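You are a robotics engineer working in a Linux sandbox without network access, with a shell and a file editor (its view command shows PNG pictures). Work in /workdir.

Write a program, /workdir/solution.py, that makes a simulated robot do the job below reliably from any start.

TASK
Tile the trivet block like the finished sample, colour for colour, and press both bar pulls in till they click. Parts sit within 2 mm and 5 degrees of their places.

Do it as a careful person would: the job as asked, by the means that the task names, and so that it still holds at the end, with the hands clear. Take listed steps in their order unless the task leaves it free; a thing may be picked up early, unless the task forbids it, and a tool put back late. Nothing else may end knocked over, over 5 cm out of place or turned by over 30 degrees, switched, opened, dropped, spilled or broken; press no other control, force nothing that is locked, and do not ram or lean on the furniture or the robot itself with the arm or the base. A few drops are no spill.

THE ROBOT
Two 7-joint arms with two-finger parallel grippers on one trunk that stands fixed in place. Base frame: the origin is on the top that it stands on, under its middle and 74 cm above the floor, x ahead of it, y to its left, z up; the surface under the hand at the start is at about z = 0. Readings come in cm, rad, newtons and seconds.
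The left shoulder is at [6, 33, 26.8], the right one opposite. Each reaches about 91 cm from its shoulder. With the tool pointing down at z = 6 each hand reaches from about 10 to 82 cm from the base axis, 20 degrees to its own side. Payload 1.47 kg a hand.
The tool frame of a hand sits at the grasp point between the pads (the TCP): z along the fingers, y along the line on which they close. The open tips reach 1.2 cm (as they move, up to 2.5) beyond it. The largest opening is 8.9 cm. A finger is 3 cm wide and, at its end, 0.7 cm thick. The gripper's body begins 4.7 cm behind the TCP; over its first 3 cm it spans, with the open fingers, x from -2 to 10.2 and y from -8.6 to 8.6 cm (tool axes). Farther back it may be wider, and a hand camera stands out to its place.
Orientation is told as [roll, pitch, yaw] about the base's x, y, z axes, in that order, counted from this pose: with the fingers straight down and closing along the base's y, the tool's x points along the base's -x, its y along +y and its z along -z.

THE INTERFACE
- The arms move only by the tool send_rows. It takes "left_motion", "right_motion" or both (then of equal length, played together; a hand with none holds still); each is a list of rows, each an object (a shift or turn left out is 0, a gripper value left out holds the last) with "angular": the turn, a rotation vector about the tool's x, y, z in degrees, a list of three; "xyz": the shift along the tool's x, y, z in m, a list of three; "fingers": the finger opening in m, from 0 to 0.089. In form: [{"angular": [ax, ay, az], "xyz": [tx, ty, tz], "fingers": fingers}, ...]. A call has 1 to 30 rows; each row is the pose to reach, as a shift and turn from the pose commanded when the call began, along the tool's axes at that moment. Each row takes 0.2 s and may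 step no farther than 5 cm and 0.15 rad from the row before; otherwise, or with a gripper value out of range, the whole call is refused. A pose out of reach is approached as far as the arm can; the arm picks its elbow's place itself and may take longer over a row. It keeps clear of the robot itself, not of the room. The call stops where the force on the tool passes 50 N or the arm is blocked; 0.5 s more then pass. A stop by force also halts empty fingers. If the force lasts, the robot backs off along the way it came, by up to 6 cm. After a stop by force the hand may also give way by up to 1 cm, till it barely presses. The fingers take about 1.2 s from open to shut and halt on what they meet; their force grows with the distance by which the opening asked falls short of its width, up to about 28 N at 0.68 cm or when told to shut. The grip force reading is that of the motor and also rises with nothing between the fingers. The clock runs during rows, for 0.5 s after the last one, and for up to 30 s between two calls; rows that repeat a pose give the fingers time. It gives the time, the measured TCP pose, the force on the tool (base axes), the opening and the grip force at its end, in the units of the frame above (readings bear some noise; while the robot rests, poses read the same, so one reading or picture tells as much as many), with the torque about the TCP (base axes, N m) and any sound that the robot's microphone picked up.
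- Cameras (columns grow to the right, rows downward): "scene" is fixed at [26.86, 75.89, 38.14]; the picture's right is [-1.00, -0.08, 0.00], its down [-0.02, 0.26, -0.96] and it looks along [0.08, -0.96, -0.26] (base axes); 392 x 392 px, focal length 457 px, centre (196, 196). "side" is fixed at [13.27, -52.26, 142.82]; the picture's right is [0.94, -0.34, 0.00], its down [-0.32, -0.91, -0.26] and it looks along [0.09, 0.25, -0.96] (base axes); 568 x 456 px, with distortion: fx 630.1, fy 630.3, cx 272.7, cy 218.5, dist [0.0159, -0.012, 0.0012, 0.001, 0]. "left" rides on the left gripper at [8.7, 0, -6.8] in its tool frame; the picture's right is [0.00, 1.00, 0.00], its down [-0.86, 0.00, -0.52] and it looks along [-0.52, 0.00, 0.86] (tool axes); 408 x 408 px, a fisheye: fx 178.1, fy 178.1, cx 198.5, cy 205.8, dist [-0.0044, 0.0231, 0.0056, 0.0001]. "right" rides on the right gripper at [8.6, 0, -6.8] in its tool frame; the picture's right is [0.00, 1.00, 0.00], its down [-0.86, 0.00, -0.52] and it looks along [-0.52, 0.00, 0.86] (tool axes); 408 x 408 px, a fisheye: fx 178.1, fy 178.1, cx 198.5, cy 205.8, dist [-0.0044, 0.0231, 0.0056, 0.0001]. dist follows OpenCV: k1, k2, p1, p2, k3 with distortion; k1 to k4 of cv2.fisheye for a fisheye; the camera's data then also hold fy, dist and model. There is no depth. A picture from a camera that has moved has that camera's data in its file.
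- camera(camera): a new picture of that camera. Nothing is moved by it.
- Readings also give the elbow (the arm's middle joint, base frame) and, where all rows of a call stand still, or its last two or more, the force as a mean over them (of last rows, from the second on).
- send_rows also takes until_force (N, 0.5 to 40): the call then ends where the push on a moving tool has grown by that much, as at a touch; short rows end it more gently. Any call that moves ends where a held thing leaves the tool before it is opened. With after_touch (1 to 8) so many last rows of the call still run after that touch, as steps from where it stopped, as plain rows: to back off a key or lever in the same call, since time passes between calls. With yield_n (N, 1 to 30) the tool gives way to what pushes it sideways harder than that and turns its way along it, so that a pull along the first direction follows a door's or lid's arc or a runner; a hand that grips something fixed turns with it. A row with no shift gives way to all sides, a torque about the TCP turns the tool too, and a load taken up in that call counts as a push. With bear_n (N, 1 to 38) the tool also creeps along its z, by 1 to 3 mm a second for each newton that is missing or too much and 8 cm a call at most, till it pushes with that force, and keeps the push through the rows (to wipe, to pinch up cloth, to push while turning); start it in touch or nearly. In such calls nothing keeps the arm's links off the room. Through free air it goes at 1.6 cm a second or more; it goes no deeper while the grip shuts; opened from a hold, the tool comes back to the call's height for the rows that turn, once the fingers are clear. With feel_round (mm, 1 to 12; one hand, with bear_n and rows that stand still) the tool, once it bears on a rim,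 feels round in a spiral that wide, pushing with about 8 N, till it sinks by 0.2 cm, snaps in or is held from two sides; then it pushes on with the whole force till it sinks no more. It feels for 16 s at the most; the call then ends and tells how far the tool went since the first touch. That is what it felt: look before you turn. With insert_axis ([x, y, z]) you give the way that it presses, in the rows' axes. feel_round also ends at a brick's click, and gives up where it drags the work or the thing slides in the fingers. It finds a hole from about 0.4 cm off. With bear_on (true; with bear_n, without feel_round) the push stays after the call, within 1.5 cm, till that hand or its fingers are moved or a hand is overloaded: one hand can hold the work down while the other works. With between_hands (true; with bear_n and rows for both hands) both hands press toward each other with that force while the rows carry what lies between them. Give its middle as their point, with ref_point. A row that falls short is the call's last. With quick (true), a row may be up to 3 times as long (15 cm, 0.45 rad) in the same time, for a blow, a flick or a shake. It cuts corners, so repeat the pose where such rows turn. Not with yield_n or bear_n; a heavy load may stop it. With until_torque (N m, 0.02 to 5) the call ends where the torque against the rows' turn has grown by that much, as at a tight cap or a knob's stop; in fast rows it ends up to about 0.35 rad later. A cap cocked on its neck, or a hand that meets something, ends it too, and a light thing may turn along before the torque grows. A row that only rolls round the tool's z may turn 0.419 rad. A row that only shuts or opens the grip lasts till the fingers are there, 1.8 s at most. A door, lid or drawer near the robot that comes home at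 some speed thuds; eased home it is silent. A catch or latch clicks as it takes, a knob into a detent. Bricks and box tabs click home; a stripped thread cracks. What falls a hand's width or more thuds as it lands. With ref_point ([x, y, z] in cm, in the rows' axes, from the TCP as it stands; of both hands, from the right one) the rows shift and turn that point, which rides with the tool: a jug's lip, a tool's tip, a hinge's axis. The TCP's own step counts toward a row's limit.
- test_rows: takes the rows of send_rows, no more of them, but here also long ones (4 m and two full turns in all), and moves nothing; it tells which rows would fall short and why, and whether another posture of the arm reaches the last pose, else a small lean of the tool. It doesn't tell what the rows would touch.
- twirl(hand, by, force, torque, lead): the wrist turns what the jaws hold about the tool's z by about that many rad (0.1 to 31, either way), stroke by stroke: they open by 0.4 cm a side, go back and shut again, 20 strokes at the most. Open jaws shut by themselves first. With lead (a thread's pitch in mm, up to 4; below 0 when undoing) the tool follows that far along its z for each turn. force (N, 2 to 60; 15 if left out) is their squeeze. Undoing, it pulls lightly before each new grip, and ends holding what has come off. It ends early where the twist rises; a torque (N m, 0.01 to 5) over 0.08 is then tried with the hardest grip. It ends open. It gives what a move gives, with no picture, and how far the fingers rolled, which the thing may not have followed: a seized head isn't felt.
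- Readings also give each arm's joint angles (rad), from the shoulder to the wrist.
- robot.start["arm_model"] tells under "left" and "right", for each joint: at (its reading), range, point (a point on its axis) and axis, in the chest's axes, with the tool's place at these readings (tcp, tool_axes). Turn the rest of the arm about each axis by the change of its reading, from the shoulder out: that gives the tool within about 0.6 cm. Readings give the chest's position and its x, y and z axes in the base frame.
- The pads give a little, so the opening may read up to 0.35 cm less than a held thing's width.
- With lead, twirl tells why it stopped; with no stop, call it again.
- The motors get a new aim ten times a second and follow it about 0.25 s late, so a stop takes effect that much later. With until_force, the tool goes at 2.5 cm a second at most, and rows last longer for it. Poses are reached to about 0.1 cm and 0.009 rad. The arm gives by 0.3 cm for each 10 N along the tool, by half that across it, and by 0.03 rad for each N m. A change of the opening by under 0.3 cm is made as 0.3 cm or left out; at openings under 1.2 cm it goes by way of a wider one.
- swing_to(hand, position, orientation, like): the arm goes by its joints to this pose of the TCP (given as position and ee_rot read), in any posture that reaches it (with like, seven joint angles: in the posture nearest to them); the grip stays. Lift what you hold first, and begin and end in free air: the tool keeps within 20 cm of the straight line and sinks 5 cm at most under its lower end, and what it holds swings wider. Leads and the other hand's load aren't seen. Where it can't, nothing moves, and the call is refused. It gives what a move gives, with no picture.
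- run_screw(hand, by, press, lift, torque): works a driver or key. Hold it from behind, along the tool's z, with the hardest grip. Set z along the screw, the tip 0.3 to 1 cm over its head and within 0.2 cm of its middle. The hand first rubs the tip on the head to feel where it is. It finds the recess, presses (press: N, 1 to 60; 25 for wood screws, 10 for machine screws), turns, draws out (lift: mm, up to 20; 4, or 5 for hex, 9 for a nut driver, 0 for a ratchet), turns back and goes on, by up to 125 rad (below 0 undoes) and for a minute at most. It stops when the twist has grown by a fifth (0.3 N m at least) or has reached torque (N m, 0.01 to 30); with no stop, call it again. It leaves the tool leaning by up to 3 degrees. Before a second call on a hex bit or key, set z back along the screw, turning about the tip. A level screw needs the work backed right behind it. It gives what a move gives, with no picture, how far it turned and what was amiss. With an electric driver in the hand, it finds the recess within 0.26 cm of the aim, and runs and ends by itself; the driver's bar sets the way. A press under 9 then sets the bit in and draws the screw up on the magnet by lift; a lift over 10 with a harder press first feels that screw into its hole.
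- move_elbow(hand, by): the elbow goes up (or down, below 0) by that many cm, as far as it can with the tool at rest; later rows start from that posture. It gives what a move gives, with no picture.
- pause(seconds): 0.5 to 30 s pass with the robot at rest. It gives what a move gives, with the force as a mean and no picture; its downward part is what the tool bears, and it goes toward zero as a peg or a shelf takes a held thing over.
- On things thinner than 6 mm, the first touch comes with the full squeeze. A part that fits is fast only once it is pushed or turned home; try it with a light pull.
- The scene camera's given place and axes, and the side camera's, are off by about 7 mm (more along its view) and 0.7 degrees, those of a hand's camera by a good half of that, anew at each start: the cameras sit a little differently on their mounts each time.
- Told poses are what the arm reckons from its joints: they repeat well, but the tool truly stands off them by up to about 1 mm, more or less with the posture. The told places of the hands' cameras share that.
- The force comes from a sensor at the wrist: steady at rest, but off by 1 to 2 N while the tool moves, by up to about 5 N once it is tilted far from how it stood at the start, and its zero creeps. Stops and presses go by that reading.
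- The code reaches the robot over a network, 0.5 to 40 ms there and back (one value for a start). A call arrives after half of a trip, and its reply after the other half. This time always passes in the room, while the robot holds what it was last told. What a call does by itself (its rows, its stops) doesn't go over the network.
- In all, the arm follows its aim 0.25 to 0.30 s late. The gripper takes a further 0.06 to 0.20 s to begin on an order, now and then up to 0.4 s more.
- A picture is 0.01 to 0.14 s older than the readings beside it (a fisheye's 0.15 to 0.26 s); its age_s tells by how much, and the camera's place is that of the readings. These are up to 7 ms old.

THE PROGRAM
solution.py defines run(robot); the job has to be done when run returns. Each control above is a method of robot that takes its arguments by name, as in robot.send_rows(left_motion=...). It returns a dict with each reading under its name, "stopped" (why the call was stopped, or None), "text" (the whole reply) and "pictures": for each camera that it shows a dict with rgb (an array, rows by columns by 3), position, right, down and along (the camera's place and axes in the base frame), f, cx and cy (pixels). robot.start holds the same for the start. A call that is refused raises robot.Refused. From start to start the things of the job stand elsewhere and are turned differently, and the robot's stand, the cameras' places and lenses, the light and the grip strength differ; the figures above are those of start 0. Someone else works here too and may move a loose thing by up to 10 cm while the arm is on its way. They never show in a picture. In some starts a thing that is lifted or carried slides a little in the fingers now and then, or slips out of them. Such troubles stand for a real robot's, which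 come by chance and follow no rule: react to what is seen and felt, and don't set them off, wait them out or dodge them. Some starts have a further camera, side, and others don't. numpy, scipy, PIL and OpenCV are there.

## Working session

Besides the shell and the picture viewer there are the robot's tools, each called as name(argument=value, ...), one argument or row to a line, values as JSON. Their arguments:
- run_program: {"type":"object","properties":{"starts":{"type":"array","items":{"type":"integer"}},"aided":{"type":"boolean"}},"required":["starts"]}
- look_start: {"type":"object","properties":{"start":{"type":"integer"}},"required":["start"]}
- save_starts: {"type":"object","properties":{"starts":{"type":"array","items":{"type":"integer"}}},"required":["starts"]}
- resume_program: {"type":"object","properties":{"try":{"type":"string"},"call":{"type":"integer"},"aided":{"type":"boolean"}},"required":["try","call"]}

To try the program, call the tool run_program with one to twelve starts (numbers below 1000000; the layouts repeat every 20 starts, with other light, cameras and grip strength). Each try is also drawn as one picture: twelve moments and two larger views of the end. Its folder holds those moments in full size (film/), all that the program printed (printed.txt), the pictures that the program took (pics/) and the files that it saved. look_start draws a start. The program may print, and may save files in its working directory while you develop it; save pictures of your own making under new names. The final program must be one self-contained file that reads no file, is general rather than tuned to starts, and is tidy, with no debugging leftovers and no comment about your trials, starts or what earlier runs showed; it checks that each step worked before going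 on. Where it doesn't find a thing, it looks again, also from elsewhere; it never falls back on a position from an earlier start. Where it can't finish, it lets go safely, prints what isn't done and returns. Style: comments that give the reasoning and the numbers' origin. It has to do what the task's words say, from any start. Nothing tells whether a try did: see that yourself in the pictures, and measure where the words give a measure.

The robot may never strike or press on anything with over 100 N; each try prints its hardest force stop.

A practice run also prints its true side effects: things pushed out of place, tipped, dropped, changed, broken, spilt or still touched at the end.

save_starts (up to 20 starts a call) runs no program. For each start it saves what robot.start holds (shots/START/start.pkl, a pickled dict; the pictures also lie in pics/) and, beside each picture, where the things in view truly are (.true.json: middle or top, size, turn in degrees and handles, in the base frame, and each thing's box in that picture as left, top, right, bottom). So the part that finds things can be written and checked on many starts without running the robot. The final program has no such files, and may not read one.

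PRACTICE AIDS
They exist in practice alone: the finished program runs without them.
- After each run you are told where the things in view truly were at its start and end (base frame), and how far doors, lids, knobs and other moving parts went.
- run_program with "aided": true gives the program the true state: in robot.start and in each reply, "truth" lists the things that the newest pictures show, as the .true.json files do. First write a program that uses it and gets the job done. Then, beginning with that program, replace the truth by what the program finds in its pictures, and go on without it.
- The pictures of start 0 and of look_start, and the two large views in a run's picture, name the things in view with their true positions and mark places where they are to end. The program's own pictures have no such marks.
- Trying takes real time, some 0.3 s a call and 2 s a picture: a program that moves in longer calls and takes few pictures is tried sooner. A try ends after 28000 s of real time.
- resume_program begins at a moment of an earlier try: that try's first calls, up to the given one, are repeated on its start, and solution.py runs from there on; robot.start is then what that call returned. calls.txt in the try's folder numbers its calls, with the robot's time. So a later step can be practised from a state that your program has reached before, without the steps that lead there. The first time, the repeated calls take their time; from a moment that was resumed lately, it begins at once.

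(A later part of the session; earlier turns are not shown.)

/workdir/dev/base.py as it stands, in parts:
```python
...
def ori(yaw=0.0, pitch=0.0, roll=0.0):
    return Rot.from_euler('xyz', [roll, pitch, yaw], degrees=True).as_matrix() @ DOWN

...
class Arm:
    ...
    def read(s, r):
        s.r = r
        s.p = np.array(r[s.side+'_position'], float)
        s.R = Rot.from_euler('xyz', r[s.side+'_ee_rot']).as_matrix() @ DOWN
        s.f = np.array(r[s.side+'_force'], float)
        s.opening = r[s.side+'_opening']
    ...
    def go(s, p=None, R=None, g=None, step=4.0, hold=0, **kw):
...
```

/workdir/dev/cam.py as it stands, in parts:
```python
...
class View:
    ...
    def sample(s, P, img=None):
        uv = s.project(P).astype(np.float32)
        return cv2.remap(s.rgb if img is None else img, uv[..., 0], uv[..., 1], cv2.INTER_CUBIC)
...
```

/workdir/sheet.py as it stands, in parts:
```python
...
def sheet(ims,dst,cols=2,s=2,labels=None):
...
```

```bash
cd /workdir; python3 - <<'E'
import re,glob
for f in sorted(glob.glob('runs/005_*/printed.txt')):
    blocks=open(f).read().split('--- ')[1:]
    for b in blocks:
        rel=[[float(x) for x in m.split()] for m in re.findall(r'rel \[([^\]]*)\]',b)]
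        import numpy as np
        rel=np.array(rel[1:])
        odd = ('LOST' in b) or ('MOVED' in b and not b.startswith('1 2 g')) or (len(rel) and np.ptp(rel,axis=0).max()>0.2) or 'heard' in b or re.search(r'-?\d+\.0 [1-9]\d* (op|\[)',b)
        if odd: print(f, '\n'.join(l[:150] for l in b.split('\n') if 'elbow' not in l))
E
```

```text
runs/005_start1/printed.txt 0 3 n 22.3 -15.5 from [ 30.  -44.7]
    down 64.1 rel [-0.05 -0.09 -2.55] -92.0 0 op 3.81 gf 0.1 fz 0.2  []
    grip 66.3 rel [ 0.05 -0.1  -2.53] -92.0 0 op 2.19 gf 22.0 fz -0.1  []
    lift 67.3 rel [-0.01 -0.08 -2.48] -90.0 0 op 2.19 gf 22.4 fz -0.5  []
    carry 69.5 rel [ 0.03 -0.09 -2.5 ] -90.0 1 op 2.19 gf 22.3 fz -0.1  []
    low 70.3 rel [ 0.04 -0.13 -2.49] -90.0 1 op 2.19 gf 22.3 fz -0.3  []
    touch z=7.04 73.2 rel [-0.01 -0.05 -2.54] -90.0 0 op 2.19 gf 22.6 fz -0.6 stopped in row 12 (right hand): the force on the tool changed by as mu [
    RESULT [0. 0. 0.] -90.0 0 [3.9, 4.9]

runs/005_start11/printed.txt 1 2 w 24.6 -28.5 from [29.7 11.4]
    down 186.4 rel [ 0.   -0.01 -2.55] -90.0 0 op 3.8 gf 0.1 fz -0.1  []
    grip 187.8 rel [ 0.01 -0.02 -2.55] -90.0 1 op 2.2 gf 22.8 fz -0.1  []
    lift 188.7 rel [ 0.05 -0.06 -2.53] -90.0 0 op 2.2 gf 22.7 fz -0.5  []
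    carry 191.5 rel [ 0.04 -0.08 -2.47] -90.0 1 op 2.2 gf 21.6 fz -0.5  []
    low 193.0 rel [ 0.03 -0.08 -2.5 ] -90.0 1 op 2.2 gf 22.0 fz -0.2  []
    touch z=7.64 195.6 rel [-0.05 -0.06 -2.54] -90.0 1 op 2.2 gf 21.8 fz -0.2  []
    RESULT [0. 0. 0.] -91.0 0 [3.9, 4.9]

runs/005_start12/printed.txt 2 3 g 27.1 -16.9 from [29.6  1.9]
    MOVED {'name': 'medium tile', 'centre': [28.2, -0.4, 1.4], 'size': [7.4, 2.2, 1.0], 'yaw': -89.0, 'tilt': 0, 'foot_top_z': [0.9, 1.9]}
    down 113.6 rel [-0.07 -0.48 -2.54] -89.0 0 op 3.8 gf 0.0 fz -0.2  []
    grip 115.0 rel [ 0.13 -0.48 -2.54] -89.0 0 op 2.2 gf 23.2 fz 0.1  []
    lift 115.9 rel [ 0.1  -0.46 -2.55] -90.0 0 op 2.2 gf 22.3 fz -0.6  []
    carry 117.5 rel [-0.01 -0.47 -2.56] -90.0 0 op 2.2 gf 23.1 fz -0.6  []
    low 118.2 rel [ 0.06 -0.44 -2.47] -90.0 0 op 2.2 gf 22.7 fz -0.4  []
    touch z=7.36 120.6 rel [ 0.04 -0.41 -2.56] -90.0 0 op 2.2 gf 22.3 fz 0.3 stopped in row 9 (right hand): the force on the tool changed by as muc []
    RESULT [ 0.  -0.3  0.2] -90.0 4 [3.9, 5.4]

runs/005_start5/printed.txt 4 3 w 32.7 -20.7 from [35.5  0.7]
    down 155.0 rel [ 0.12  0.05 -2.57] -89.0 0 op 3.8 gf 0.0 fz -0.4  []
    grip 156.4 rel [ 0.01  0.05 -2.58] -89.0 0 op 2.2 gf 22.7 fz -0.2  []
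    lift 157.4 rel [ 0.01  0.02 -2.55] -90.0 1 op 2.2 gf 22.1 fz -0.3  []
    carry 159.2 rel [ 0.06  0.05 -2.57] -90.0 0 op 2.2 gf 22.2 fz -0.5  []
    low 160.0 rel [ 0.05  0.04 -2.58] -90.0 0 op 2.2 gf 22.5 fz -0.7  []
    touch z=6.99 163.0 rel [-0.01  0.07 -2.59] -90.0 0 op 2.2 gf 22.8 fz 0.1 stopped in row 12 (right hand): the force on the tool changed by as mu []
    RESULT [0. 0. 0.] -90.0 0 [3.9, 4.9]

runs/005_start7/printed.txt 2 2 g 27.5 -29.8 from [ 30.  -54.1]
    down 76.8 rel [ 0.04 -0.09 -2.52] -91.0 0 op 3.79 gf 0.0 fz -0.2  []
    grip 78.2 rel [ 0.04 -0.09 -2.53] -91.0 0 op 2.2 gf 22.2 fz -0.1  []
    lift 79.2 rel [ 0.04 -0.09 -2.6 ] -90.0 0 op 2.2 gf 22.0 fz 0.3  []
    carry 81.1 rel [ 1.15 -5.95 -6.62] -138.0 0 op 1.32 gf 0.0 fz 0.2 stopped in row 7 (right hand): the held thing left the tool; the comma []
    LOST at [ 27.45 -29.75  11.02]
    {'name': 'short tile', 'centre': [28.6, -35.7, 4.4], 'size': [4.8, 2.2, 1.0], 'yaw': -138.0, 'tilt': 0, 'foot_top_z': [3.9, 4.9]}

runs/005_start8/printed.txt 1 2 w 24.64 -28.14 from [29.  11.8]
    down 189.7 rel [-0.05 -0.06 -2.53] -89.0 0 op 3.8 gf 0.0 fz 0.4  []
    grip 191.6 rel [-0.04  0.02 -2.54] -89.0 0 op 2.2 gf 27.8 fz 0.5  []
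    lift 192.6 rel [ 0.02  0.01 -2.53] -89.0 0 op 2.2 gf 26.9 fz 0.0  []
    carry 196.2 rel [ 0.04  0.05 -2.56] -89.0 0 op 2.2 gf 27.0 fz -0.2  []
    low 197.8 rel [ 0.02  0.03 -2.54] -89.0 1 op 2.2 gf 27.6 fz 0.0  []
    touch z=7.41 200.1 rel [ 0.02  0.03 -2.51] -89.0 1 op 2.2 gf 27.3 fz 1.0 stopped in row 9 (right hand): the force on the tool changed by as muc []
    RESULT [-0.14 -0.06  0.  ] -89.0 0 [3.9, 4.9]

runs/005_start8/printed.txt 1 4 n 24.5 -20.35 from [ 24.5 -44.3]
    MOVED {'name': 'long tile', 'centre': [26.3, -50.7, 1.4], 'size': [10.0, 2.2, 1.0], 'yaw': -89.0, 'tilt': 0, 'foot_top_z': [0.9, 1.9]}
    down 210.9 rel [-0.14  0.05 -2.53] -89.0 0 op 3.8 gf 0.1 fz 0.5  []
    grip 212.3 rel [-0.04  0.05 -2.53] -89.0 0 op 2.2 gf 22.8 fz 0.5  []
    lift 213.2 rel [ 0.02  0.07 -2.46] -89.0 0 op 2.2 gf 23.6 fz -0.1  []
    carry 215.4 rel [ 0.04 -0.02 -2.49] -89.0 0 op 2.2 gf 23.0 fz -0.5  []
    low 216.2 rel [ 0.03  0.08 -2.49] -89.0 0 op 2.2 gf 22.8 fz 0.1  []
    touch z=7.43 218.5 rel [-0.01  0.08 -2.53] -89.0 0 op 2.2 gf 23.5 fz 0.1 stopped in row 9 (right hand): the force on the tool changed by as muc []
    RESULT [-0.    0.05  0.  ] -90.0 0 [3.9, 4.9]
```

```bash
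cd /workdir; cat > dev/kin.py <<'E'
import numpy as np, pickle
from scipy.spatial.transform import Rotation as Rot
M=pickle.load(open('/workdir/shots/0/start.pkl','rb'))['arm_model']['right']
CH=np.array([0,0,26.8])
def fk(q,M=M):
    R=np.eye(3); t=np.zeros(3); pts=[]; ax=[]
    for i in range(7):
        p=R@np.array(M['point'][i])+t; a=R@np.array(M['axis'][i]); a/=np.linalg.norm(a)
        pts.append(p+CH); ax.append(a)
        Q=Rot.from_rotvec(a*(q[i]-M['at'][i])).as_matrix()
        R=Q@R; t=Q@(t-p)+p
    return R@np.array(M['tcp'])+t+CH, R@np.array(M['tool_axes']).T, np.array(pts), np.array(ax)
E
grep -n -A1 'LOST' runs/005_start7/printed.txt | head -2; sed -n '205,215p' runs/005_start1/calls.txt;  python3 - <<'E'
import pickle,json,glob
for s in (1,11):
    L=pickle.load(open(f'runs/005_start{s}/log.pkl','rb'))
    print(L[0].keys(), L[0]['reply'].keys()); break
E
grep -h elbow runs/005_start1/printed.txt runs/005_start11/printed.txt | cut -c1-170
```

```text
30:    LOST at [ 27.45 -29.75  11.02]
31-    {'name': 'short tile', 'centre': [28.6, -35.7, 4.4], 'size': [4.8, 2.2, 1.0], 'yaw': -138.0, 'tilt': 0, 'foot_top_z': [3.9, 4.9]}
205 248.8 s send_rows
206 248.9 s camera
207 251.7 s send_rows
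208 253.3 s send_rows
209 254.3 s send_rows
210 254.3 s camera
211 255.1 s send_rows
212 256.3 s send_rows
213 258.1 s send_rows
214 258.1 s camera
215 259.7 s send_rows
dict_keys(['position', 'right', 'down', 'along', 'f', 'cx', 'cy', 'fy', 'dist', 'model', 'age_s', 'rgb', 'tag', 'p', 'R', 'opening', 'cam', 'reply']) dict_keys(['stopped', 'text', 'taken', 'truth'])
    elbow 44.51 [21.2, -43.52, 50.09] 1.1 [2.337, -0.956, -1.386, 2.482, -1.038, 1.199, 0.056] [2.253, -0.688, -1.367, 2.512, -0.836, 0.99, -0.086] [ 0.   -0.04 -0.02]
    elbow 46.69 [21.5, -43.71, 49.8] 1.0 [2.314, -0.859, -1.386, 2.491, -0.974, 1.121, 0.026] [2.262, -0.703, -1.37, 2.51, -0.853, 1.0, -0.063] [-0.03  0.04 -0.01]
    elbow 47.31 [23.1, -40.3, 49.99] 1.1 [2.442, -0.784, -1.632, 2.217, -0.915, 1.094, -0.248] [2.456, -0.634, -1.689, 2.234, -0.782, 0.988, -0.335] [-0.02 -0.01  0.  ]
    elbow 35.81 [21.3, -44.41, 49.69] 1.4 [2.443, -1.307, -1.309, 2.569, -1.215, 1.484, 0.312] [2.236, -0.735, -1.248, 2.616, -0.857, 1.005, 0.063] [ 0.05  0.16 -0.05]
    elbow 40.5 [-7.39, -19.19, 49.52] 1.1 [2.501, 1.119, -1.768, 2.473, 1.136, 1.337, -1.539] [2.615, 0.721, -1.778, 2.512, 0.864, 1.016, -1.358] [-0.01  0.04  0.05]
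    elbow 46.82 [2.09, -14.5, 49.8] 1.0 [2.065, 0.812, -1.527, 2.225, 0.942, 1.114, -1.562] [2.058, 0.649, -1.471, 2.246, 0.805, 0.993, -1.473] [-0.02 -0.02  0.01]
    elbow 43.49 [2.21, -14.47, 49.81] 1.1 [2.066, 0.967, -1.581, 2.21, 1.058, 1.232, -1.63] [2.056, 0.649, -1.468, 2.244, 0.798, 0.993, -1.468] [-0.05  0.01 -0.02]
    elbow 44.91 [-10.6, -23.79, 49.71] 1.0 [2.8, 0.953, -1.843, 2.599, 1.012, 1.18, -1.34] [2.901, 0.733, -1.901, 2.623, 0.848, 1.004, -1.22] [ 0.03  0.03 -0.08]
    elbow 47.82 [-10.32, -24.31, 50.1] 0.9 [2.864, 0.826, -1.878, 2.615, 0.916, 1.077, -1.271] [2.92, 0.712, -1.918, 2.628, 0.824, 0.99, -1.204] [-0.01 -0.05 -0.02]
```

```bash
cd /workdir; cat > dev/e5.py <<'E'
def run(robot):
    a = Arm(robot, 'right'); R = ori(-90); a.tp, a.tR = a.p, a.R
    def st(tag): print(tag, a.p, 'el', a.r['right_elbow'], 'q', a.r['right_joint angles'])
    a.go(); st('start')
    r = robot.test_rows(right_motion=[{'xyz': [0, 0, 0.031]}]); print(r['text'][:600], list(r.keys()))
    for by in (4, 30):
        r = robot.move_elbow(hand='right', by=by); a.read(r); st('elbow'); print([l for l in r['text'].split('\n') if ':' not in l or 'elbow' in l][-2:])
        r = robot.test_rows(right_motion=[{'xyz': [0, 0, 0.031]}]); print(r['text'][:300])
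    a.go([24.5, 11.4, 11], R); a.go([24.5, -5, 11], R); st('mid'); a.read(robot.move_elbow(hand='right', by=30)); st('mid up')
    a.go([24.5, 11.4, 11], R); st('left');  a.go([24.5, 11.4, 5], R); st('left low'); a.go([24.5, 11.4, 11], R)
    a.go([22, -28.5, 11], R); st('near'); a.go([22, -28.5, 8], R); st('near low'); a.go([22, -28.5, 11], R)
    a.go([24.5, 11.4, 11], R); st('left')
E
cat dev/base.py dev/e5.py > solution.py
```

```text
(no output)
```

resume_program(
  try="005_start1",
  call=209,
)

```text
start 1: the program ran to its end; ended at 273 s after 16 calls; force stops 0; side effects: none; picture: runs/006_start1/film.png
truly, at the start (base frame, cm): trivet block middle [27.5, -22.0, 2.6], turned -90.0 degrees; long tile middle [24.5, -46.0, 1.4], turned -89.0 degrees; square tile middle [24.5, -55.4, 1.4], turned -90.0 degrees; long tile middle [24.5, 2.0, 1.4], turned -92.0 degrees; square tile middle [24.5, 11.4, 1.4], turned -90.0 degrees; medium tile middle [30.0, -44.7, 1.4], turned -92.0 degrees; short tile middle [30.0, -54.1, 1.4], turned -91.0 degrees; medium tile middle [30.0, 0.7, 1.4], turned -88.0 degrees; short tile middle [30.0, 10.1, 1.4], turned -90.0 degrees; medium tile middle [35.5, -44.7, 1.4], turned -88.0 degrees; short tile middle [35.5, -54.1, 1.4], turned -92.0 degrees; medium tile middle [35.5, 0.7, 1.4], turned -89.0 degrees; short tile middle [35.5, 10.1, 1.4], turned -91.0 degrees; medium tile middle [41.0, -44.7, 1.4], turned -88.0 degrees; short tile middle [41.0, -54.1, 1.4], turned -91.0 degrees; medium tile middle [41.0, 0.7, 1.4], turned -92.0 degrees
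truly, at the end (base frame, cm): trivet block middle [27.5, -22.0, 2.6], turned -90.0 degrees; long tile middle [24.9, -22.0, 4.4], turned -90.0 degrees; square tile middle [27.5, -12.9, 4.4], turned -90.0 degrees; long tile middle [24.5, 2.0, 1.4], turned -92.0 degrees; square tile middle [24.5, 11.4, 1.4], turned -90.0 degrees; medium tile middle [22.3, -15.5, 4.4], turned -90.0 degrees; short tile middle [27.5, -29.8, 4.4], turned -90.0 degrees; medium tile middle [27.5, -18.1, 4.4], turned -90.0 degrees; short tile middle [24.9, -29.8, 4.4], turned -90.0 degrees; medium tile middle [30.1, -28.5, 4.4], turned -90.0 degrees; short tile middle [22.3, -22.0, 4.4], turned -90.0 degrees; medium tile middle [32.7, -20.7, 4.4], turned -90.0 degrees; short tile middle [32.7, -14.2, 4.4], turned -90.0 degrees; medium tile middle [22.3, -28.5, 4.4], turned -90.0 degrees; short tile middle [27.5, -24.6, 4.4], turned -90.0 degrees; medium tile middle [32.7, -28.5, 4.4], turned -90.0 degrees
start [24.8  11.34  7.05] el [34.71, -30.0, 34.0] q [3.061, -1.323, -1.567, 2.077, -1.351, 1.452, 0.419]
right hand would fall short: row 1 (row 1: joint 1 at its end (1 is at the shoulder); short by 2.9 cm and 0.0 rad; another posture of the arm reaches the last pose) ['stopped', 'text', 'right hand would fall short', 'pictures']
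elbow [24.77 11.26  7.06] el [34.41, -30.1, 35.4] q [3.06, -1.271, -1.592, 2.082, -1.316, 1.405, 0.41]
['left_elbow: [-9.8, 51.51, 43.89]', 'right_elbow: [34.41, -30.1, 35.4]']
right hand would fall short: row 1 (row 1: joint 1 at its end (1 is at the shoulder); short by 2.9 cm and 0.0 rad; another posture of the arm reaches the last pose)
elbow [24.78 11.27  7.07] el [34.41, -30.1, 35.4] q [3.06, -1.271, -1.592, 2.082, -1.316, 1.407, 0.41]
['left_elbow: [-9.8, 51.51, 43.89]', 'right_elbow: [34.41, -30.1, 35.4]']
right hand would fall short: row 1 (row 1: joint 1 at its end (1 is at the shoulder); short by 2.9 cm and 0.0 rad; another posture of the arm reaches the last pose)
mid [24.3  -4.97 11.05] el [30.58, -47.11, 35.81] q [2.443, -1.307, -1.304, 2.571, -1.208, 1.489, 0.323]
mid up [24.37 -4.94 10.99] el [7.81, -36.92, 56.3] q [1.431, -0.281, -0.454, 2.679, -0.185, 0.726, -0.436]
left [24.31 11.51 10.99] el [8.39, -22.09, 54.4] q [1.513, 0.213, -0.34, 2.155, 0.096, 0.792, -0.457]
left low [24.4  11.45  4.94] el [8.9, -18.8, 52.82] q [1.473, 0.337, -0.295, 2.192, 0.162, 0.634, -0.504]
near [ 21.85 -28.43  10.99] el [-13.2, -52.61, 38.2] q [0.693, -1.325, -0.571, 3.161, -0.574, 1.306, -0.867]
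near low [ 21.84 -28.41   8.01] el [-5.78, -60.32, 27.3] q [1.004, -1.635, -1.103, 3.161, -1.103, 1.623, -0.552]
left [24.43 11.51 11.08] el [30.01, -29.69, 44.11] q [3.061, -0.925, -1.658, 2.079, -1.019, 1.211, 0.297]
```

```bash
cd /workdir; cat > t5.py <<'E'
import sys; sys.path.insert(0,'dev')
from cam import *; from sheet import sheet
import glob
ims=[];lab=[]
for s in (1,2,3,5,7,8,11,12):
    L=pickle.load(open(f'runs/005_start{s}/log.pkl','rb'))
    B=[t for t in L[0]['reply']['truth'] if 'block' in t['name']][0]['centre']
    out=[]
    for i in (0,3,4,6,8,9,13,16):
        v=View(L[i]); P=np.array([[[B[0]+10.5+a,B[1]+b,0.9] for a in (-.3,0,.3)] for b in (-1,0,1)])
        out.append(v.sample(P).reshape(-1,3).mean(0).round().astype(int).tolist())
    body=[L[i]['rgb'][350:370,190:210].reshape(-1,3).mean(0).round().astype(int)[1] for i in (0,3,4,6,8,9,13,16)]
    print(s,out,[int(b) for b in body], 'noise',L[0]['rgb'][350:370,190:210].std((0,1)).round(1), L[0]['f'], L[0]['dist'])
    ims.append(L[2]['rgb'][90:290,50:330]); ims.append(L[7]['rgb'][20:220,60:340]); lab+=[s,s]
sheet(ims,'v/a.png',4,1.4,lab)
E
python3 t5.py
```

```text
1 [[56, 59, 39], [61, 65, 44], [70, 69, 46], [62, 65, 41], [62, 64, 40], [62, 65, 44], [136, 84, 43], [133, 81, 41]] [137, 148, 153, 186, 187, 105, 190, 185] noise [1.1 1.1 1.3] 178.1 [-0.0044  0.0231  0.0056  0.0001]
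2 [[62, 68, 45], [62, 67, 45], [61, 66, 44], [64, 70, 43], [61, 66, 41], [59, 64, 42], [98, 79, 45], [95, 76, 42]] [157, 158, 153, 199, 185, 109, 211, 199] noise [0.8 1.1 1.7] 178.1 [-0.0044  0.0231  0.0056  0.0001]
3 [[57, 60, 41], [55, 57, 38], [58, 61, 41], [66, 69, 44], [58, 61, 38], [66, 72, 53], [67, 64, 38], [66, 61, 36]] [141, 137, 142, 192, 171, 106, 192, 181] noise [1.8 2.1 2.5] 178.1 [-0.0044  0.0231  0.0056  0.0001]
5 [[47, 47, 28], [50, 51, 31], [48, 48, 29], [48, 48, 26], [54, 54, 31], [49, 50, 30], [48, 48, 27], [52, 52, 29]] [108, 111, 107, 135, 146, 81, 142, 155] noise [1.1 1.2 1.6] 178.1 [-0.0044  0.0231  0.0056  0.0001]
7 [[58, 59, 41], [64, 67, 46], [80, 70, 46], [67, 70, 46], [73, 75, 50], [64, 68, 48], [60, 62, 40], [68, 71, 44]] [157, 175, 162, 205, 213, 126, 193, 215] noise [2.5 2.7 2.8] 178.1 [-0.0044  0.0231  0.0056  0.0001]
8 [[52, 54, 36], [56, 59, 39], [51, 53, 34], [61, 63, 40], [59, 61, 39], [56, 59, 40], [69, 62, 37], [64, 60, 36]] [128, 134, 123, 179, 170, 100, 180, 174] noise [1.5 1.6 1.6] 178.1 [-0.0044  0.0231  0.0056  0.0001]
11 [[47, 54, 40], [52, 60, 44], [55, 54, 37], [52, 60, 41], [48, 55, 37], [49, 57, 42], [110, 74, 41], [110, 74, 40]] [124, 130, 111, 164, 153, 92, 165, 166] noise [0.9 0.9 1.2] 178.1 [-0.0044  0.0231  0.0056  0.0001]
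12 [[39, 41, 25], [43, 45, 28], [41, 43, 26], [48, 51, 30], [47, 49, 28], [41, 43, 27], [64, 51, 27], [69, 48, 23]] [108, 115, 106, 152, 144, 77, 146, 129] noise [0.9 1.1 1.2] 178.1 [-0.0044  0.0231  0.0056  0.0001]
```

View /workdir/v/a.png

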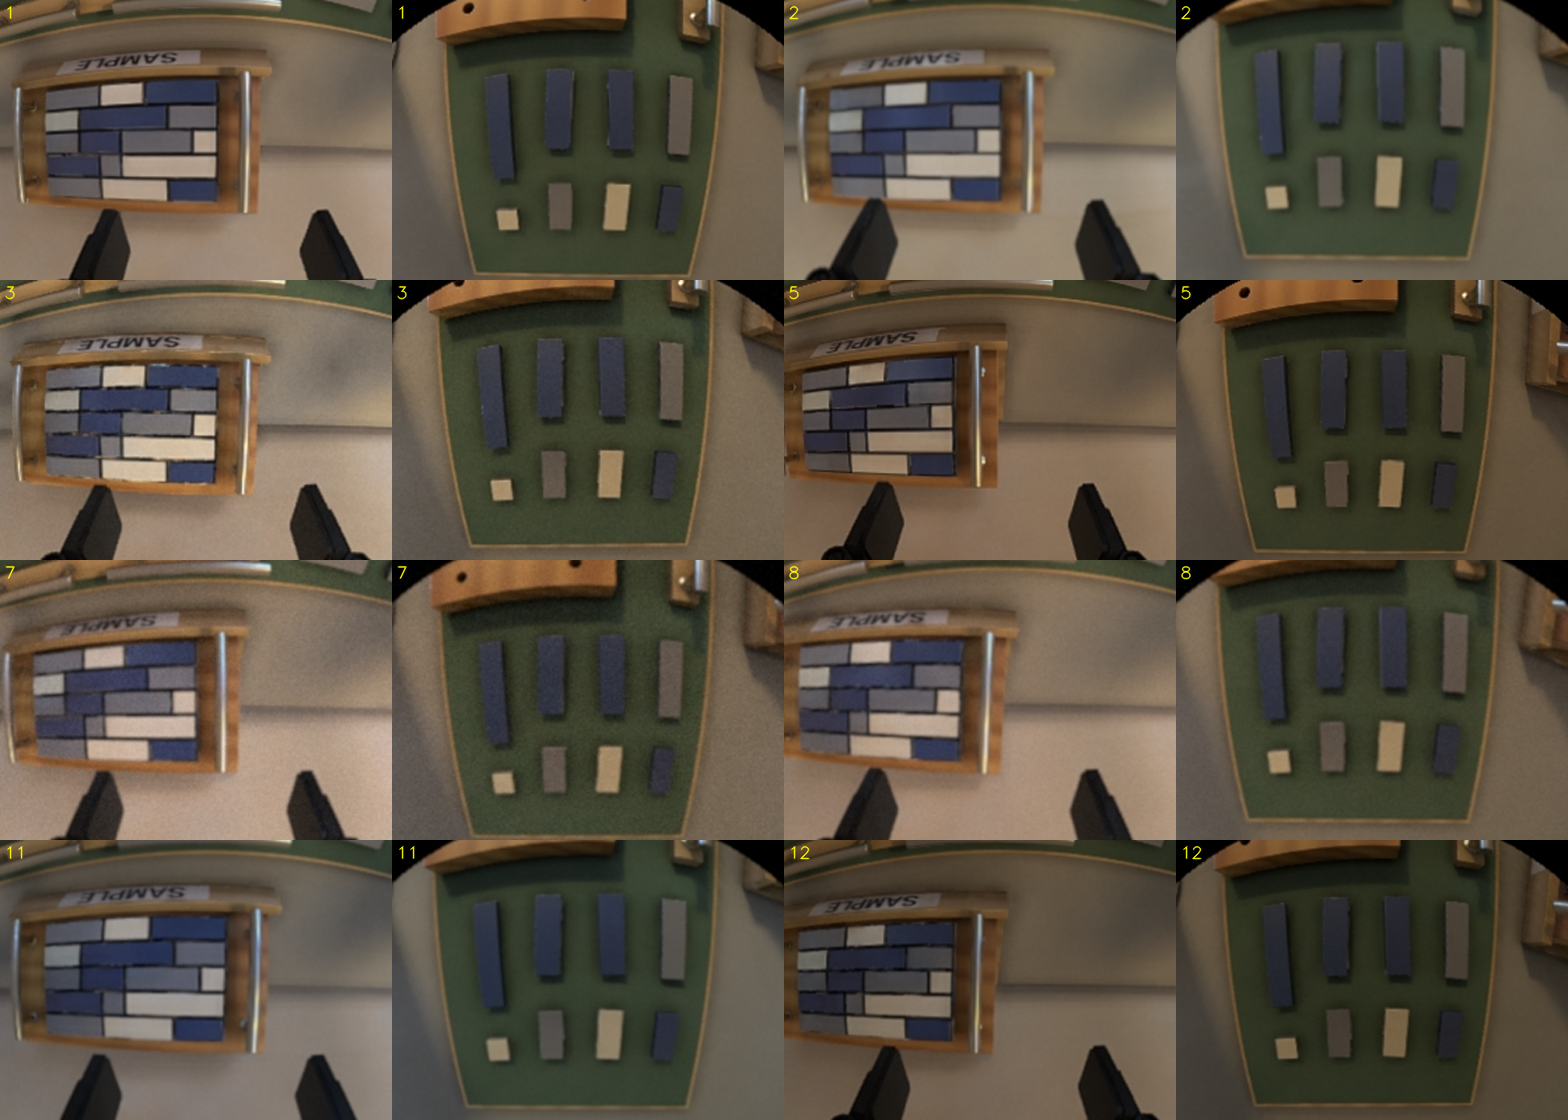

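```bash
cd /workdir && ls && ls dev runs && cat dev/base.py dev/cam.py dev/edge.py
```

```text
dev
pics
runs
sheet.py
shots
solution.py
start0
t1.py
t2.py
t3.py
t4.py
t5.py
up.py
v
dev:
base.py
cam.py
e1.py
e2.py
e3.py
e4.py
e5.py
edge.py
kin.py

runs:
002_start0
003_start0
004_start0
005_start1
005_start11
005_start12
005_start2
005_start3
005_start5
005_start7
005_start8
006_start1
import math, pickle, time
import numpy as np, cv2
from scipy.spatial.transform import Rotation as Rot

DOWN = np.diag([-1.0, 1.0, -1.0])
def ori(yaw=0.0, pitch=0.0, roll=0.0):
    return Rot.from_euler('xyz', [roll, pitch, yaw], degrees=True).as_matrix() @ DOWN

LOG = []
class Arm:
    def __init__(s, robot, side):
        s.robot, s.side = robot, side
        s.read(robot.start); s.cp, s.cR = s.p.copy(), s.R.copy()
    def read(s, r):
        s.r = r
        s.p = np.array(r[s.side+'_position'], float)
        s.R = Rot.from_euler('xyz', r[s.side+'_ee_rot']).as_matrix() @ DOWN
        s.f = np.array(r[s.side+'_force'], float)
        s.opening = r[s.side+'_opening']
    def send(s, poses, **kw):
        rows = []
        for p, R, g in poses:
            row = {'xyz': (s.cR.T @ (p - s.cp) / 100).tolist(), 'angular': Rot.from_matrix(s.cR.T @ R).as_rotvec(degrees=True).tolist()}
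            if g is not None: row['fingers'] = g / 100
            rows.append(row)
        r = s.robot.send_rows(**{s.side+'_motion': rows}, **kw)
        s.read(r)
        s.tp, s.tR = np.array(poses[-1][0], float), poses[-1][1]
        if r['stopped'] or kw.get('bear_n') or kw.get('yield_n') or np.linalg.norm(s.tp - s.p) > 0.25 or Rot.from_matrix(s.tR.T @ s.R).magnitude() > 0.015:
            s.cp, s.cR = s.p.copy(), s.R.copy()
        else:
            s.cp, s.cR = s.tp, s.tR
        return r
    def go(s, p=None, R=None, g=None, step=4.0, hold=0, **kw):
        p = s.cp.copy() if p is None else np.array(p, float)
        R = s.cR if R is None else R
        rv = Rot.from_matrix(s.cR.T @ R).as_rotvec()
        n = max(1, math.ceil(np.linalg.norm(p - s.cp) / step), math.ceil(np.linalg.norm(rv) / 0.14))
        poses = [(s.cp + (p - s.cp) * k / n, s.cR @ Rot.from_rotvec(rv * k / n).as_matrix(), g) for k in range(1, n + 1)]
        poses += [poses[-1]] * hold
        while poses:
            r = s.send(poses[:30], **kw); poses = poses[30:]
            if r['stopped']: break
        return r
    def fix(s, p, R):
        s.cp, s.cR = s.p.copy(), s.R.copy()
        return s.go(p, R, hold=1)
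    def say(s, tag=''):
        e = Rot.from_matrix(s.tR.T @ s.R).as_rotvec(degrees=True)
        print(tag, 't', s.r['t'], 'p', s.p, 'err', np.round(s.p - s.tp, 2), np.round(e, 2), 'f', s.f, 'op', s.opening, 'gf', s.r[s.side+'_grip_force'], 'stop', s.r['stopped'], 'q', s.r[s.side+'_joint angles'])
    def snap(s, tag='', cam=None):
        r = s.robot.camera(camera=cam or s.side)
        pic = dict(r['pictures'][cam or s.side]); pic['tag'] = tag; pic['p'] = s.p.copy(); pic['R'] = s.R.copy(); pic['opening'] = s.opening; pic['cam'] = cam or s.side
        pic['reply'] = {k: v for k, v in r.items() if k != 'pictures'}
        LOG.append(pic)
        return pic
def dump():
    pickle.dump(LOG, open('log.pkl', 'wb'))
import numpy as np, cv2, pickle, math
from scipy.spatial.transform import Rotation as Rot
class View:
    def __init__(s, pic, cal=None):
        s.pic = pic; s.rgb = pic['rgb']
        s.R0 = np.stack([pic['right'], pic['down'], pic['along']], 1)
        u, _, vt = np.linalg.svd(s.R0); s.R0 = u @ vt
        s.c0 = np.array(pic['position'], float)
        s.set(np.zeros(6) if cal is None else cal)
    def set(s, cal):
        s.c = s.c0 + s.R0 @ cal[:3]; s.R = s.R0 @ Rot.from_rotvec(cal[3:6]).as_matrix()
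        s.fs = 1 + (cal[6] if len(cal) > 6 else 0); s.dc = cal[7:9] if len(cal) > 7 else (0, 0)
        return s
    def project(s, P):
        q = (np.asarray(P, float) - s.c) @ s.R; p = s.pic
        if p.get('model') == 'fisheye':
            r = np.hypot(q[..., 0], q[..., 1]) + 1e-12; th = np.arctan2(r, q[..., 2]); t2 = th * th; k = p['dist']
            d = th * (1 + t2 * (k[0] + t2 * (k[1] + t2 * (k[2] + t2 * k[3])))) / r
            x, y = q[..., 0] * d, q[..., 1] * d
        else:
            x, y = q[..., 0] / q[..., 2], q[..., 1] / q[..., 2]
        return np.stack([p['f'] * s.fs * x + p['cx'] + s.dc[0], p.get('fy', p['f']) * s.fs * y + p['cy'] + s.dc[1]], -1)
    def ray(s, uv):
        p = s.pic; uv = np.asarray(uv, float)
        x = (uv[..., 0] - p['cx'] - s.dc[0]) / p['f'] / s.fs; y = (uv[..., 1] - p['cy'] - s.dc[1]) / p.get('fy', p['f']) / s.fs
        d = np.hypot(x, y) + 1e-12; th = d.copy(); k = p['dist']
        for _ in range(12):
            t2 = th * th; th = d / (1 + t2 * (k[0] + t2 * (k[1] + t2 * (k[2] + t2 * k[3]))))
        return np.stack([x / d * np.sin(th), y / d * np.sin(th), np.cos(th)], -1) @ s.R.T
    def onz(s, uv, z):
        d = s.ray(uv); return s.c + d * ((z - s.c[2]) / d[..., 2])[..., None]
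    def sample(s, P, img=None):
        uv = s.project(P).astype(np.float32)
        return cv2.remap(s.rgb if img is None else img, uv[..., 0], uv[..., 1], cv2.INTER_CUBIC)
    def top(s, x0, x1, y0, y1, z, res):
        X, Y = np.meshgrid(np.arange(x0, x1, res), np.arange(y0, y1, res), indexing='ij')
        return s.sample(np.stack([X, Y, X * 0 + z], -1))
from cam import *
from scipy.optimize import least_squares
def hand_mask(shape=(408,408)):
    m=np.zeros(shape,np.uint8); cv2.circle(m,(203,203),196,255,-1)
    m[305:]=0
    cv2.fillPoly(m,[np.array([[112,228],[132,228],[146,268],[125,330],[30,330],[70,280]]),np.array([[265,228],[285,228],[330,280],[370,330],[275,330],[250,268]])],0)
    return m
def measure(view,img,P,T,N,w,mask,mode='fall'):
    """P points, T tangents, N outward dirs. returns uv, normal, strength"""
    uv=view.project(P); t=view.project(P+0.02*T)-uv; t/=np.linalg.norm(t,axis=1)[:,None]
    n=np.stack([t[:,1],-t[:,0]],1); n*=np.sign(((view.project(P+0.02*N)-uv)*n).sum(1))[:,None]
    s=np.arange(-w-1,w+1.01,0.25)
    G=(uv[:,None,:]+s[None,:,None]*n[:,None,:])
    prof=0
    for k in (-1,0,1):
        g=(G+k*t[:,None,:]).astype(np.float32)
        prof=prof+cv2.remap(img,g[...,0],g[...,1],cv2.INTER_CUBIC)/3
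    g=G.astype(np.float32)
    ok=cv2.remap(mask,g[...,0],g[...,1],cv2.INTER_NEAREST).min(1)>0
    d=(prof[:,8:]-prof[:,:-8])
    if mode=='fall': d=-d
    elif mode=='abs': d=np.sqrt((d**2).sum(2))
    ss=s[4:-4]
    i=np.clip(d.argmax(1),1,d.shape[1]-2); r=np.arange(len(P))
    a,b,c=d[r,i-1],d[r,i],d[r,i+1]
    off=ss[i]+0.25*np.clip(0.5*(a-c)/np.minimum(a-2*b+c,-1e-6),-1,1)
    ok&=(d.argmax(1)==i)
    return uv+off[:,None]*n,n,b*ok
```

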